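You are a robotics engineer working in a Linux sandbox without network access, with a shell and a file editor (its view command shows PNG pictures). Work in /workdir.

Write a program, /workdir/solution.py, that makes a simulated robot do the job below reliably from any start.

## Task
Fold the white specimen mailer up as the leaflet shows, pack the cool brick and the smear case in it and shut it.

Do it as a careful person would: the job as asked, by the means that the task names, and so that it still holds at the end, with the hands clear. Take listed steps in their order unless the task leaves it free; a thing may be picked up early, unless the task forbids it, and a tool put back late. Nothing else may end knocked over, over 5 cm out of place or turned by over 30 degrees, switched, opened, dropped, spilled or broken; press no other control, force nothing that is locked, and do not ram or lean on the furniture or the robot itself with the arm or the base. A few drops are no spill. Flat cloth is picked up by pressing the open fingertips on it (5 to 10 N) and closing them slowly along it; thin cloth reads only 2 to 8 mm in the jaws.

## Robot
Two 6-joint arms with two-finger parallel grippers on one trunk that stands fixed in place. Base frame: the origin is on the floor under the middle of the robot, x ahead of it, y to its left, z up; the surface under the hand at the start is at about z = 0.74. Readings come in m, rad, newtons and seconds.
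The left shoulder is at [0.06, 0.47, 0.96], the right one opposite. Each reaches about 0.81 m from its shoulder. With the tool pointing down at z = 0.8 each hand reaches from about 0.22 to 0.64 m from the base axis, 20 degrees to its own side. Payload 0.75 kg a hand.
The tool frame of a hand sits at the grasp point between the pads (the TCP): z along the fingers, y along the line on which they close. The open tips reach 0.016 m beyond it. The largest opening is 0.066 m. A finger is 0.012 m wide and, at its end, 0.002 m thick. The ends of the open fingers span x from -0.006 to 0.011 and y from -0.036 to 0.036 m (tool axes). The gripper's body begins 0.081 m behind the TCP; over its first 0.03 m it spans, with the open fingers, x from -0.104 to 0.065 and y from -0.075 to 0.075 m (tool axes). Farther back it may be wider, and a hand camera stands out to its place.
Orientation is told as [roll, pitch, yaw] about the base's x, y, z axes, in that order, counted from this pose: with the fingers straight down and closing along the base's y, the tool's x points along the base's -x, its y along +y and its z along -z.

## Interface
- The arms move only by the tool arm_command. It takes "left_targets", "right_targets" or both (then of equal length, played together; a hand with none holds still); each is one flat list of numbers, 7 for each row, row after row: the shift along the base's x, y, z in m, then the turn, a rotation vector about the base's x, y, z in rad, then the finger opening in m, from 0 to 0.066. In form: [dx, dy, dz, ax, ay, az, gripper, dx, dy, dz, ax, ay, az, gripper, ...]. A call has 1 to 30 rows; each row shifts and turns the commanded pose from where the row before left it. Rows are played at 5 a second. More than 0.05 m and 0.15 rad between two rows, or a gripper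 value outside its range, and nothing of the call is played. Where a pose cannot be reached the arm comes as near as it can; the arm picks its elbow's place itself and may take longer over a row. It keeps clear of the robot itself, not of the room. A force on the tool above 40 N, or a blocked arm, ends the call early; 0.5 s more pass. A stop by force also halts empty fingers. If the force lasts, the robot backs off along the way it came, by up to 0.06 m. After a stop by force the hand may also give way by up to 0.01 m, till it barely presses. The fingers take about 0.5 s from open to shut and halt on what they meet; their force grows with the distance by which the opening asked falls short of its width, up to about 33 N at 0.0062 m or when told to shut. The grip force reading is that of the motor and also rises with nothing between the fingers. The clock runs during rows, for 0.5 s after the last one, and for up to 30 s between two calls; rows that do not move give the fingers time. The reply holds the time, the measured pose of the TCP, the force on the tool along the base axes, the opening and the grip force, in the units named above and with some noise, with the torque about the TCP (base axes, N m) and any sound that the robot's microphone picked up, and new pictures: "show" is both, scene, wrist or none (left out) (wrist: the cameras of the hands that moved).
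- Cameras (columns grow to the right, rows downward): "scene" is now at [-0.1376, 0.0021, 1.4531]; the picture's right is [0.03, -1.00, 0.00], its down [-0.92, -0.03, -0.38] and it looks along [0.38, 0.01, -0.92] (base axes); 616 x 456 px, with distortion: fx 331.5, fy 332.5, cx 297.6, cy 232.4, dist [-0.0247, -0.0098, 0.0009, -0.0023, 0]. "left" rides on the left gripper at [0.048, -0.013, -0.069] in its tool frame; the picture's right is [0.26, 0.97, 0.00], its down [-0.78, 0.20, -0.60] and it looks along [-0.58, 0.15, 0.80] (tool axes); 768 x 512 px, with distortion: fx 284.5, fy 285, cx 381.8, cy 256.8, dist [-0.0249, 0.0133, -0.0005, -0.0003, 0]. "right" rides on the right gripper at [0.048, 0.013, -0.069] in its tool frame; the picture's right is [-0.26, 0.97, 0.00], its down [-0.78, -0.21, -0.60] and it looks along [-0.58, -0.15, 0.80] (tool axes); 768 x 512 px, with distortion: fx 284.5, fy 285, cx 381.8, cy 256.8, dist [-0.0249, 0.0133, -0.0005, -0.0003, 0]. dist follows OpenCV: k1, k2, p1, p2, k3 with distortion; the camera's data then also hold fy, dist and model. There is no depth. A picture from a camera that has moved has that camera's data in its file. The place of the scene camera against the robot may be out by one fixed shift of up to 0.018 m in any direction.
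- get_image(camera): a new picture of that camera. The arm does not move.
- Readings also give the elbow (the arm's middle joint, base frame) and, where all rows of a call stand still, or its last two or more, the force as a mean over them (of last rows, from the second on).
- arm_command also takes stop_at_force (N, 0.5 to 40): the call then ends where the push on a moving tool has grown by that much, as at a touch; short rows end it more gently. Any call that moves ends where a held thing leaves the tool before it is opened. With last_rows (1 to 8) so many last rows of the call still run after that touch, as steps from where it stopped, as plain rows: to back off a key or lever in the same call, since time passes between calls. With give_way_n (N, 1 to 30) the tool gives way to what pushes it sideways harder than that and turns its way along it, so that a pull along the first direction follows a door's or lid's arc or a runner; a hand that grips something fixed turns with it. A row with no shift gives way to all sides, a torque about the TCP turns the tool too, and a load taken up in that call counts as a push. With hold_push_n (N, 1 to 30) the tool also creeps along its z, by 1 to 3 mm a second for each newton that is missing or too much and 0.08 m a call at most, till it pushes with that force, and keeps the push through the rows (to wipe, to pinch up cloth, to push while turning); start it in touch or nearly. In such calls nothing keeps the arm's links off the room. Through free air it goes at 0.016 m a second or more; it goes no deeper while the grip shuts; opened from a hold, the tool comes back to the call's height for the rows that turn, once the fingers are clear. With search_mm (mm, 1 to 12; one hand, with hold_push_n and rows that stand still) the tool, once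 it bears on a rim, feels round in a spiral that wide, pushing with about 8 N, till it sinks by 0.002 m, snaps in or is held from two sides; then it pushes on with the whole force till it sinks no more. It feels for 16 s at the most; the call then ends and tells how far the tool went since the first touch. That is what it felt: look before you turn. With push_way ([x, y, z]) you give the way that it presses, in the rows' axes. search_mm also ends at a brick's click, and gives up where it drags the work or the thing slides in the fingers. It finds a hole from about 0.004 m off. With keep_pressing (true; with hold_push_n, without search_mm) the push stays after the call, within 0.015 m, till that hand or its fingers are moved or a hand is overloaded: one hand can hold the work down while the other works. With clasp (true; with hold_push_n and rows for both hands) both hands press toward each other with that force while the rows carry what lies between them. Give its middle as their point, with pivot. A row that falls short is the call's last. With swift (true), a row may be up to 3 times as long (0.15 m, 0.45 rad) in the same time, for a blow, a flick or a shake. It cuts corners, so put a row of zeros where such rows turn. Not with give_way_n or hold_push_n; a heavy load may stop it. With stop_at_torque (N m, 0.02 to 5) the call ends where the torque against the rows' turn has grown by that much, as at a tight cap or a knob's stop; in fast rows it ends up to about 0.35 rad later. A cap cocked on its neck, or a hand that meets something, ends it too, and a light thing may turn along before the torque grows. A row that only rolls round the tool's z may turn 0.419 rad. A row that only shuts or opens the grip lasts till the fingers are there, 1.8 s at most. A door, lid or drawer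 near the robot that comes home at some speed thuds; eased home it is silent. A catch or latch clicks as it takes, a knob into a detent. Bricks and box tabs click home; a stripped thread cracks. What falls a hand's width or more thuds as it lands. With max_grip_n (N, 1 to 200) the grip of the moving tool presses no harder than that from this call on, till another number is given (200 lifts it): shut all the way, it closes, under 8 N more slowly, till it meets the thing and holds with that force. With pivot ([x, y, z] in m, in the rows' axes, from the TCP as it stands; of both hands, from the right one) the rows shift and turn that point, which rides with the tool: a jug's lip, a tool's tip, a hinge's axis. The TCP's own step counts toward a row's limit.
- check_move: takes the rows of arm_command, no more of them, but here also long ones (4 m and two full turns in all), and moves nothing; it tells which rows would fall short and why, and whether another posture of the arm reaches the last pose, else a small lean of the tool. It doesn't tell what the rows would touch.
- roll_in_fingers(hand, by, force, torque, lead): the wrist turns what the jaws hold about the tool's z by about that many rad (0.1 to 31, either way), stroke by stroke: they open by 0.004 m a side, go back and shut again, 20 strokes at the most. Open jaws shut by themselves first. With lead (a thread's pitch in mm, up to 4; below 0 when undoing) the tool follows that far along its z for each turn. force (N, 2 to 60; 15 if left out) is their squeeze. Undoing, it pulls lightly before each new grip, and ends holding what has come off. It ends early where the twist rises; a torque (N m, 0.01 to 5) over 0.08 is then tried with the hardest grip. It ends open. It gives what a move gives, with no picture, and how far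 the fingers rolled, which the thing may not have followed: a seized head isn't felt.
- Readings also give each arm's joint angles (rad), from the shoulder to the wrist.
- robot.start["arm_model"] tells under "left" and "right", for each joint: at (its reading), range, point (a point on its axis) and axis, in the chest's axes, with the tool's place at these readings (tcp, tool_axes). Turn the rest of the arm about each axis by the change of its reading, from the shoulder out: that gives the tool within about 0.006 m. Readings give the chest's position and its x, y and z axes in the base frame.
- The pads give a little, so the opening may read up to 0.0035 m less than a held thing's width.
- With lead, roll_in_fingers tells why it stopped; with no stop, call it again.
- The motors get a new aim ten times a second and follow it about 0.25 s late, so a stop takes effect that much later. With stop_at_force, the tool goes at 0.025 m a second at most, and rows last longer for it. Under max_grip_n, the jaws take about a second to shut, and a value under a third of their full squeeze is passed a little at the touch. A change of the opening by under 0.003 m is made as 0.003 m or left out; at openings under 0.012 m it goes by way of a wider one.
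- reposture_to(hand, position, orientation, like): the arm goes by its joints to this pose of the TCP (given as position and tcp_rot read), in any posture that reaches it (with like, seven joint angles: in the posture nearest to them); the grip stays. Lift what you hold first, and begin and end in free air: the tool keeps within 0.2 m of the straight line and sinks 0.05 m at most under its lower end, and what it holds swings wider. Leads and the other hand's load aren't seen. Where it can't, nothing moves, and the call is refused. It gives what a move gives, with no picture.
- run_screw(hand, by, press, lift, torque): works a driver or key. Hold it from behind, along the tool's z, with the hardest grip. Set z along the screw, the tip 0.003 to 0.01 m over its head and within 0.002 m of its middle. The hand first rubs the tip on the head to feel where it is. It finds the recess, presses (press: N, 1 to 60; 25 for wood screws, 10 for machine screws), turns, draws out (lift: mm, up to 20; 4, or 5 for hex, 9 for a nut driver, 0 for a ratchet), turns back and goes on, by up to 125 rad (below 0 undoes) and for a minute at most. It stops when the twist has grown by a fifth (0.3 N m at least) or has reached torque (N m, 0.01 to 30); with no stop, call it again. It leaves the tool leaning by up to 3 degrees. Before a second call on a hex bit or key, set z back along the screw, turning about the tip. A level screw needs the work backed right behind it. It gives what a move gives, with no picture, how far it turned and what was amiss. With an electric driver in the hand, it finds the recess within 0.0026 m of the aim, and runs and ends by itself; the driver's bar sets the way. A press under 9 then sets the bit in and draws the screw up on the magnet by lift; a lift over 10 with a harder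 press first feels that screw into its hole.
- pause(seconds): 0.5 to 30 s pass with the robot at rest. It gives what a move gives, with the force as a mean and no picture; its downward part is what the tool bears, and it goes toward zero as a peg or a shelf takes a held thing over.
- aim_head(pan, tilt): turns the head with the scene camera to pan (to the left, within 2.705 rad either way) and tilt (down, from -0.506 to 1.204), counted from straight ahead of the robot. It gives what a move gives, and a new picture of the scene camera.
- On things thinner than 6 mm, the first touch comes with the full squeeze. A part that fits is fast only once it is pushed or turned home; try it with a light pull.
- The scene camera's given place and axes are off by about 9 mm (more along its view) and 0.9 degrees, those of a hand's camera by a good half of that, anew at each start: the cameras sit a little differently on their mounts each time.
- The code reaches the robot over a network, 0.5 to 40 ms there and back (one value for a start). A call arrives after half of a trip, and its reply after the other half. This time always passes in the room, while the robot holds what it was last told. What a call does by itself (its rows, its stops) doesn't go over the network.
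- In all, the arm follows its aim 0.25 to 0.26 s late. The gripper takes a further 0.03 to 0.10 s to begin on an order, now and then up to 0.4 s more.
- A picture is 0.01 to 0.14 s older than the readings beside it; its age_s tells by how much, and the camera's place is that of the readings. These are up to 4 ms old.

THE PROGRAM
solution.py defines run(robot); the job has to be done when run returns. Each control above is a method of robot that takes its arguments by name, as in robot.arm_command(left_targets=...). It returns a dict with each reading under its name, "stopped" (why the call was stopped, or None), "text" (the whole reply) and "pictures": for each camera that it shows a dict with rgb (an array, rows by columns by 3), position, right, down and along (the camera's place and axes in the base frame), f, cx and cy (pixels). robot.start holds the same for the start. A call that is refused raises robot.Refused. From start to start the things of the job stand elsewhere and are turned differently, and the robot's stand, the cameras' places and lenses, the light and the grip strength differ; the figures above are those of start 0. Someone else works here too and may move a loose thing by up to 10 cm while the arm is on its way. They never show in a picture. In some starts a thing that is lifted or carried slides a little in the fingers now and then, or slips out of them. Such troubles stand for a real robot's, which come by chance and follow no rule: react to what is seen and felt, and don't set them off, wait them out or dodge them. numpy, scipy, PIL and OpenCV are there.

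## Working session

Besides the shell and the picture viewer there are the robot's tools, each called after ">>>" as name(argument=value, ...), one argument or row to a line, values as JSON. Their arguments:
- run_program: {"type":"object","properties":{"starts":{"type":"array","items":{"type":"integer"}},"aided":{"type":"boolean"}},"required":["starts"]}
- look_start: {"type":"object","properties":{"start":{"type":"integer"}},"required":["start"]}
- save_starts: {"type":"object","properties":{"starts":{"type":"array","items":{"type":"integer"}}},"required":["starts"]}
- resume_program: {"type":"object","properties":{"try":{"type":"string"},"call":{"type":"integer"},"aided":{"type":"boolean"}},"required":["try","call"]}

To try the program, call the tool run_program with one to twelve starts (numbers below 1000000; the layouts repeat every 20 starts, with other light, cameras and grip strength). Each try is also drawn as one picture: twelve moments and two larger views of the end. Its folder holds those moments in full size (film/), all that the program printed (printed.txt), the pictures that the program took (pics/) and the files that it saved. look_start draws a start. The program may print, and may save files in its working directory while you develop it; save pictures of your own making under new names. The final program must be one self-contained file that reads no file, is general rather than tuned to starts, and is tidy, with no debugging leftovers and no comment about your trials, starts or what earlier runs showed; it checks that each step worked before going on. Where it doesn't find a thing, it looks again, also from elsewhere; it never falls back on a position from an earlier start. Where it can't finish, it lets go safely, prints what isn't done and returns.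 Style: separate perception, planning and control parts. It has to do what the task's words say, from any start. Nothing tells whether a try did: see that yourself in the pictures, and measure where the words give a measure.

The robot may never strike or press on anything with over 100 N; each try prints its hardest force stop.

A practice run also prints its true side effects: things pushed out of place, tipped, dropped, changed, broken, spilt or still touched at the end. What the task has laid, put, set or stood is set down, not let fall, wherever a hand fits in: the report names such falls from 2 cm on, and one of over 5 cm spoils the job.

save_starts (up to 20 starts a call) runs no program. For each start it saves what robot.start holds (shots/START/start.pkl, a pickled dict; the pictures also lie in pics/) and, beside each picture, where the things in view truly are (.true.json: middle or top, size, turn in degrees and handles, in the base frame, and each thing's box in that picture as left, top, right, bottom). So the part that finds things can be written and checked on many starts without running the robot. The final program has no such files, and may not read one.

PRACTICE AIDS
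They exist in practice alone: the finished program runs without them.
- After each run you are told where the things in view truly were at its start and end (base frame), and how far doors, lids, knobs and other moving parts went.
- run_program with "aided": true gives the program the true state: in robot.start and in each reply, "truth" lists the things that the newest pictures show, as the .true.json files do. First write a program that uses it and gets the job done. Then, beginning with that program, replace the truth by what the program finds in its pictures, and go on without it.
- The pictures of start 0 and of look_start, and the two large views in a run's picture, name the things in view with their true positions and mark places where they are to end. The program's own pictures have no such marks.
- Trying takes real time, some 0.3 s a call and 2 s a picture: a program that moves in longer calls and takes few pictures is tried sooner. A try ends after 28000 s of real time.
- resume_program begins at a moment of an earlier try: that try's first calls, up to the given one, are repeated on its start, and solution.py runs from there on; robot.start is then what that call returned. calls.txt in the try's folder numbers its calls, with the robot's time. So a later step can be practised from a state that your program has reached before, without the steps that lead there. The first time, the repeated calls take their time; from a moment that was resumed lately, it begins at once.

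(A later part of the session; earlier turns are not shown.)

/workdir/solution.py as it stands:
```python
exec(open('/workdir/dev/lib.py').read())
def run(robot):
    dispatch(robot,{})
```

```bash
cd /workdir && cat dev/lib.py && cat dev/build.py && cat dev/layouts.txt
```

```text
import glob,pickle,json
for _f in sorted(glob.glob('/workdir/src/[a-y]_*.py')): exec(compile(open(_f).read(),_f,'exec'))
np.set_printoptions(precision=2,suppress=True,linewidth=200)
def mkview(cam,r,pic=None):
    pic=pic or r['pictures'][cam]
    if cam=='scene': return View(cam,pic)
    tool=Pose(r[cam+'_position'],Rotation.from_euler('xyz',r[cam+'_tcp_rot']).as_matrix()@FINGERS_DOWN)
    qm=np.array(r[cam+'_joint angles'])[[0,1,3,4,5,6]]; q=inverse(cam,tool,qm)
    if q is None or abs(q-qm).max()>0.01: q=qm
    return View(cam,pic,q,tool)
NAMES={'front wall':'front','back wall':'back','tuck flap':'tuck','lid':'lid'}
for _s in HANDS:
    for a,b in (('front ear','front ear'),('back ear','back ear'),('lid wing','wing'),('outer wall','outer'),('wall top','top'),('inner wall','inner')): NAMES[f'{_s} {a}']=f'{_s} {b}'
def truth(reply):
    ang={};other={}
    for t in reply.get('truth',[]):
        n=t['name'].replace('white specimen mailer','').strip()
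        if 'now' in t: ang[NAMES[n]]=t['now']
        else: other[n or 'box']=t
    return ang,other
def short(n): return ''.join(w[0] for w in n.split()).upper() if ' ' in n else n
LAST={}
def tell(rig,tag=''):
    ang,o=truth(rig.reply); b=o.get('box',{})
    extra=[l for l in rig.reply['text'].split('\n') if not l.startswith(('time_s','left_','right_','chest','head')) and 'joints allow' not in l]
    print(f"#{rig.robot.n} {tag}",' '.join(f'{short(k)}={v:.1f}' for k,v in sorted(ang.items()) if abs(v-LAST.get(k,0))>0.7),f'n{len(ang)}',[round(x*1000) for x in b.get('centre',[])],b.get('yaw'),b.get('tilt') or ''); LAST.update({k:v for k,v in ang.items() if abs(v-LAST.get(k,0))>0.7})
class Counter:
    def __init__(s,r,n=0): s._r=r; s.n=n; s.start=r.start; s.Refused=r.Refused
    def __getattr__(s,k):
        f=getattr(s._r,k)
        def g(**kw):
            s.n+=1; r=s.last=f(**kw)
            ex=[l for l in r.get('text','').split('\n') if l.strip() and not l.startswith(('time_s','left_','right_','chest','head')) and 'joints allow' not in l and 'picture' not in l and l!='taken' and 'stops so far' not in l]
            if ex: print(f' <{s.n}',*[re.sub(r'stopped in row (\d+) \((.).*held thing left.*',r'\2slip',l.replace('; the commanded pose is now the measured one','').replace('heard: ',''))[:150] for l in ex],end='>')
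            return r
        return g
def save(rig,name,**kw):
    r=rig.robot; rig.robot=None; rep=rig.reply; rig.reply=None
    d=dict(arms={h:dict(vars(a),aim=(a.aim.p,a.aim.R),reading=None) for h,a in rig.arms.items()},cal=rig.calibration.values,n=r.n,kw={k:(('Pose',v.p,v.R) if isinstance(v,Pose) else v) for k,v in kw.items()})
    pickle.dump(d,open(name+'.pkl','wb')); rig.robot=r; rig.reply=rep; print('saved',name,'at call',r.n)
def load(robot,path):
    d=pickle.load(open(path,'rb')); rig=Rig(Counter(robot,d['n'])); rig.calibration.values=d['cal']
    for h,a in rig.arms.items():
        v=d['arms'][h]; a.aim=Pose(*v['aim']); a.grip=v['grip']; a.sense=v['sense']
    return rig,{k:(Pose(*v[1:]) if isinstance(v,tuple) and v[0]=='Pose' else v) for k,v in d['kw'].items()}
def tip(rig,h,box,c=TIP): return (box.inverse()@rig.tool(h)@c)*1000
def M(*a): return np.array(a,float)*MM
def snap(rig,name,cams=('scene',)):
    ims=[]
    for c in cams:
        v=rig.look(c); im=v.raw[...,::-1]
        if c=='scene': im=cv2.resize(im[60:330,130:490],None,fx=512/270,fy=512/270,interpolation=cv2.INTER_CUBIC)
        else: im=im[::-1,::-1]
        ims.append(im)
    cv2.imwrite(f'v_{rig.robot.n:03d}_{name}.jpg',np.hstack(ims))
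import copy
SNAP={}; NOTES={}
def _plain(v):
    if isinstance(v,Pose): return ('Pose',v.p.copy(),v.R.copy())
    if isinstance(v,dict): return {k:_plain(x) for k,x in v.items()}
    return copy.deepcopy(v)
def _rich(v):
    if isinstance(v,tuple) and len(v)==3 and isinstance(v[0],str) and v[0]=='Pose': return Pose(*v[1:])
    if isinstance(v,dict): return {k:_rich(x) for k,x in v.items()}
    return v
def _snap(rig):
    if not hasattr(rig.robot,'n'): return
    SNAP[rig.robot.n]=_plain(dict(arms={h:dict(aim=a.aim,grip=a.grip,sense=a.sense,goal=a.goal,turning_point=a.turning_point,push=a.push) for h,a in rig.arms.items()},cal=rig.calibration.values,notes={k:(v() if callable(v) else v) for k,v in NOTES.items()}))
def _wrap(name):
    f=getattr(Rig,name)
    def g(self,*a,**k):
        _snap(self)
        try: return f(self,*a,**k)
        finally: _snap(self)
    setattr(Rig,name,g)
for _n in ('play','grip','look'): _wrap(_n)
import atexit; atexit.register(lambda: SNAP and pickle.dump(SNAP,open('states.pkl','wb')))
def padcal(c): return {k:(v if k=='scene' else np.r_[v,np.zeros(18-len(v))]) for k,v in c.items()}
def resume(robot,run,call):
    S=pickle.load(open(f'/workdir/runs/{run}/states.pkl','rb')); SNAP.update({k:v for k,v in S.items() if k<=call})
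    d=_rich(S[max(k for k in S if k<=call)]); rig=Rig(Counter(robot,call)); rig.calibration.values=padcal(d['cal'])
    for h,a in rig.arms.items(): vars(a).update(d['arms'][h])
    NOTES.update(d['notes']); return rig
def true_box(rig):
    """Box pose from truth (yaw from panel centres where there are some)."""
    ang,o=truth(rig.reply); b=o['box']; c=np.array(b['centre']); yaw=np.radians(b['yaw']+90)
    return table_pose(c[0],c[1],yaw)
def ang(rig): return truth(rig.reply)[0]
def D(**k): return {n.replace('_',' '):v for n,v in k.items()}
def press(rig,h,pose,force,grip=None):
    g=None if grip is None else {h:grip}
    rig.follow({h:[pose.shifted((0,0,0.02))]},g,step=0.02,free=True)
    rig.follow({h:[pose.shifted((0,0,0.005))]},step=0.004,free=True)
    rig.follow({h:[pose]},step=0.002,pushes={h:(0,0,-1)})
    at=Pose((*pose.p[:2],rig.tool(h).p[2]),pose.R)
    rig.follow({h:[pose]*2},pushes={h:[(0,0,-force/2),(0,0,-force)]})
    return at
def tipdown(pt,R,w=0): 
    c=lowest_corner(R,w); P=placed(pt,R,TIP); return P.shifted((0,0,pt[2]-(P@c)[2]))
def look_truth(rig): rig.look('scene')
LOG=[]
_send=Rig.send
def _logged(self,rows,options):
    ok=_send(self,rows,options)
    r=self.reply
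    LOG.append(dict(n=getattr(self.robot,'n',0),moved=list(rows),opt=options,ok=ok,t=r['time_s'],**{h:dict(aim=(a.aim.p,a.aim.R),q=a.joints.copy(),F=np.array(r.get(h+'_mean force',r[h+'_contact_force'])),T=np.array(r[h+'_torque']),sense=a.sense.copy(),w=a.width) for h,a in self.arms.items()}))
    return ok
Rig.send=_logged
atexit.register(lambda: LOG and pickle.dump(LOG,open('log.pkl','wb')))
def TB(reply):
    """true box pose, refined from panel pivots"""
    a,o=truth(reply); b=o['box']; yaw=np.radians(b['yaw']+90); src=[(0,0)]; dst=[b['centre'][:2]]
    for t in reply['truth']:
        n=NAMES.get(t['name'].replace('white specimen mailer','').strip())
        if n and PANELS[n].parent=='base': src.append(PANELS[n].pivot[:2]); dst.append(t['pivot'][:2])
    src=np.array(src,float); dst=np.array(dst)
    f=lambda x: np.r_[((src@rot_z(x[2])[:2,:2].T+x[:2]-dst)/0.0003).ravel(),(x[2]-yaw)/0.005]
    x=least_squares(f,[*b['centre'][:2],yaw]).x
    return table_pose(*x)
exec(open('/workdir/dev/clear.py').read())

class Dev(Job):
    """the job, with records and comparison against the truth"""
    talk=False; snaps=False; cams=('scene',); watch='right'
    def __init__(s,rig):
        super().__init__(rig)
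        if NOTES.get('B') is not None: s.mailer=Mailer(NOTES.get('B'),NOTES.get('A')); s.last_seen=dict(s.angles)
        NOTES['B']=lambda:s.mailer and s.mailer.pose; NOTES['A']=lambda:s.mailer and s.mailer.angles
        for it in s.items:
            it.pose=NOTES.get(it.name); NOTES[it.name]=lambda it=it:it.pose
        s.seen={}; look=rig.look
        def looking(c):
            v=look(c); s.seen[c]=rig.robot.last; return v
        rig.look=looking
    B=property(lambda s:s.mailer.pose)
    def record(s,kind,prior,**extra):
        rig=s.rig; pics={}; A={}; O={}; B=None
        for c,r in s.seen.items():
            p=dict(r['pictures'][c]); a,o=truth(r); A.update(a); O.update(o)
            p['rgb']=cv2.imencode('.jpg',np.asarray(p['rgb'])[...,::-1],[cv2.IMWRITE_JPEG_QUALITY,97,cv2.IMWRITE_JPEG_SAMPLING_FACTOR,cv2.IMWRITE_JPEG_SAMPLING_FACTOR_444])[1]; pics[c]=p
            if c=='scene' and 'box' in o: B=TB(r)
        _snap(rig)
        pickle.dump(_plain(dict(pics=pics,A=A,O=O,B=B,prior=prior and dict(pose=prior.pose,angles=prior.angles),cal=rig.calibration.values,arms={h:dict(joints=a.joints,reading=a.reading,width=a.width) for h,a in rig.arms.items()},**extra)),open(f'{kind}_{rig.robot.n:03d}.pkl','wb'))
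        return B,A,O
    def measure(s,*creases):
        s.seen={}; prior=s.mailer; before=s.last_seen
        try: super().measure(*creases)
        finally: B,A,O=s.record('m',prior,creases=creases,before=before)
        print(f' #{s.rig.robot.n}',*(s.B.p[:2]*1000).round().astype(int),f'{np.degrees(yaw_of(s.B)):.0f}°',*[f'{short(c)}={s.angles[c]:.0f}'+(f'(true {A[c]:.0f})' if abs(A.get(c,s.angles[c])-s.angles[c])>3.5 and 'inner' not in c else '') for c in sorted(creases,key=CREASES.index)],*([f'c{s.certainty:.2f}'] if s.certainty<0.85 else []),end=';')
    def look_at(s,item,camera):
        s.seen={}; guess=item.pose
        try: super().look_at(item,camera)
        finally: s.record('i',s.mailer,item=item.name,guess=guess)
        g=item.pose.gap(guess); print(f' #{s.rig.robot.n} {g[0]*1000:.0f}mm {np.degrees(g[1]):.0f}°',end=';')
    def achieve(s,aim,attempt,*a,**k):
        def told(number):
            _snap(s.rig); print(f"\n@{s.rig.robot.n} {aim.replace('the ','')}{' AGAIN' if number else ''}:",end=''); attempt(number)
        return super().achieve(aim,told,*a,**k)
    def st(s,t,h=None,c=TIP): tell(s.rig,f"{t} "+(f"{tip(s.rig,h,s.B,c).round(1)} F{s.rig.arms[h].force.round(0)} w{s.rig.arms[h].width*1000:.1f}" if h else ''))
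    def note(s,*a):
        if a[0]=='strains': print(f' {len(a[1])} strains max {a[1].max()}',end=''); return
        if a[0]=='landed': print(' z',*a[1].values(),end=','); return
        if not s.talk: return
        if s.snaps: snap(s.rig,str(a[0]).replace(' ','')[:12],s.cams)
        else:
            for c in s.cams: s.rig.look(c)
        print(); s.st(' '.join(map(str,a)),s.watch)
def whole(d,*steps):
    try:
        for step in steps or (d.work,): step()
        print('\nDONE')
    except Unfinished as e: print('\nUNFINISHED',e)
    d.clear_hands()
def dispatch(robot,table):
    """picks the (run, call) whose time matches the resumed moment"""
    def when(run,call):
        for l in open(f'/workdir/runs/{run}/calls.txt'):
            w=l.split()
            if w and w[0]==str(call): return float(w[1])
        return 1e9
    t=robot.start['time_s']
    if t<1: return whole(Dev(Rig(Counter(robot))))
    key=min(table,key=lambda k:abs(when(*k)-t)); print('resumed',key)
    table[key](Dev(resume(robot,*key)))
def loud(d,watch,*cams):
    d.talk=True; d.snaps=True; d.watch=watch; d.cams=cams or ('scene',)
"""python3 dev/build.py [out]: joins src into one self-contained file"""
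import glob,re,sys
text=''.join(open(f).read() for f in sorted(glob.glob('/workdir/src/[a-g]_*.py')))
text=text.replace('    def note(self, *args):\n        pass\n\n','')
text=re.sub(r'^ *self\.note\(.*\)\n','',text,flags=re.M)
text=re.sub(r'\n{4,}','\n\n\n',text)
assert 'note(' not in text
compile(text,'solution.py','exec')
open(sys.argv[1] if len(sys.argv)>1 else '/workdir/solution.py','w').write(text)
print(len(text.split('\n')),'lines; longest',max(map(len,text.split('\n'))))
((0.3, -0.053, -0.38), (0.323, 0.256, 0.05), (0.27, -0.364, 2.16))
((0.3, 0.05, -0.56), (0.315, 0.365, -0.17), (0.269, -0.205, 1.15))
((0.336, -0.038, -0.44), (0.499, 0.292, -0.35), (0.372, -0.388, -1.13))
((0.325, -0.107, -0.05), (0.267, 0.186, -1.76), (0.313, -0.568, 2.44))
((0.327, 0.024, -0.26), (0.434, 0.419, -1.47), (0.369, -0.388, 1.76))
((0.326, -0.029, 0.28), (0.347, 0.246, -2.2), (0.437, -0.31, 2.15))
((0.35, 0.063, -0.28), (0.366, 0.44, -0.31), (0.342, -0.222, 0.33))
((0.318, -0.129, 0.03), (0.271, 0.16, 2.13), (0.465, -0.397, 2.39))
((0.27, -0.028, 0.28), (0.23, 0.35, -1.43), (0.459, -0.21, -2.43))
((0.309, 0.097, 0.07), (0.395, 0.396, 1.54), (0.449, -0.25, -2.41))
((0.331, -0.074, 0.38), (0.456, 0.178, -0.07), (0.233, -0.435, -1.27))
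((0.356, -0.022, -0.52), (0.508, 0.377, -0.16), (0.465, -0.331, -1.1))
((0.336, 0.004, 0.03), (0.305, 0.377, -2.01), (0.434, -0.285, 2.06))
((0.358, 0.034, 0.42), (0.367, 0.351, 1.83), (0.52, -0.235, 0.91))
((0.302, 0.115, -0.24), (0.362, 0.418, -0.16), (0.296, -0.359, -1.03))
((0.341, -0.029, -0.44), (0.514, 0.294, -3.02), (0.393, -0.319, 2.37))
((0.357, -0.165, -0.16), (0.434, 0.214, -0.02), (0.419, -0.454, 0.45))
((0.294, -0.061, 0.37), (0.379, 0.278, -0.68), (0.309, -0.39, -0.61))
((0.352, 0.012, -0.09), (0.354, 0.312, -1.61), (0.352, -0.381, -1.1))
((0.337, 0.029, 0.28), (0.399, 0.341, -1.06), (0.315, -0.298, -0.14))
```

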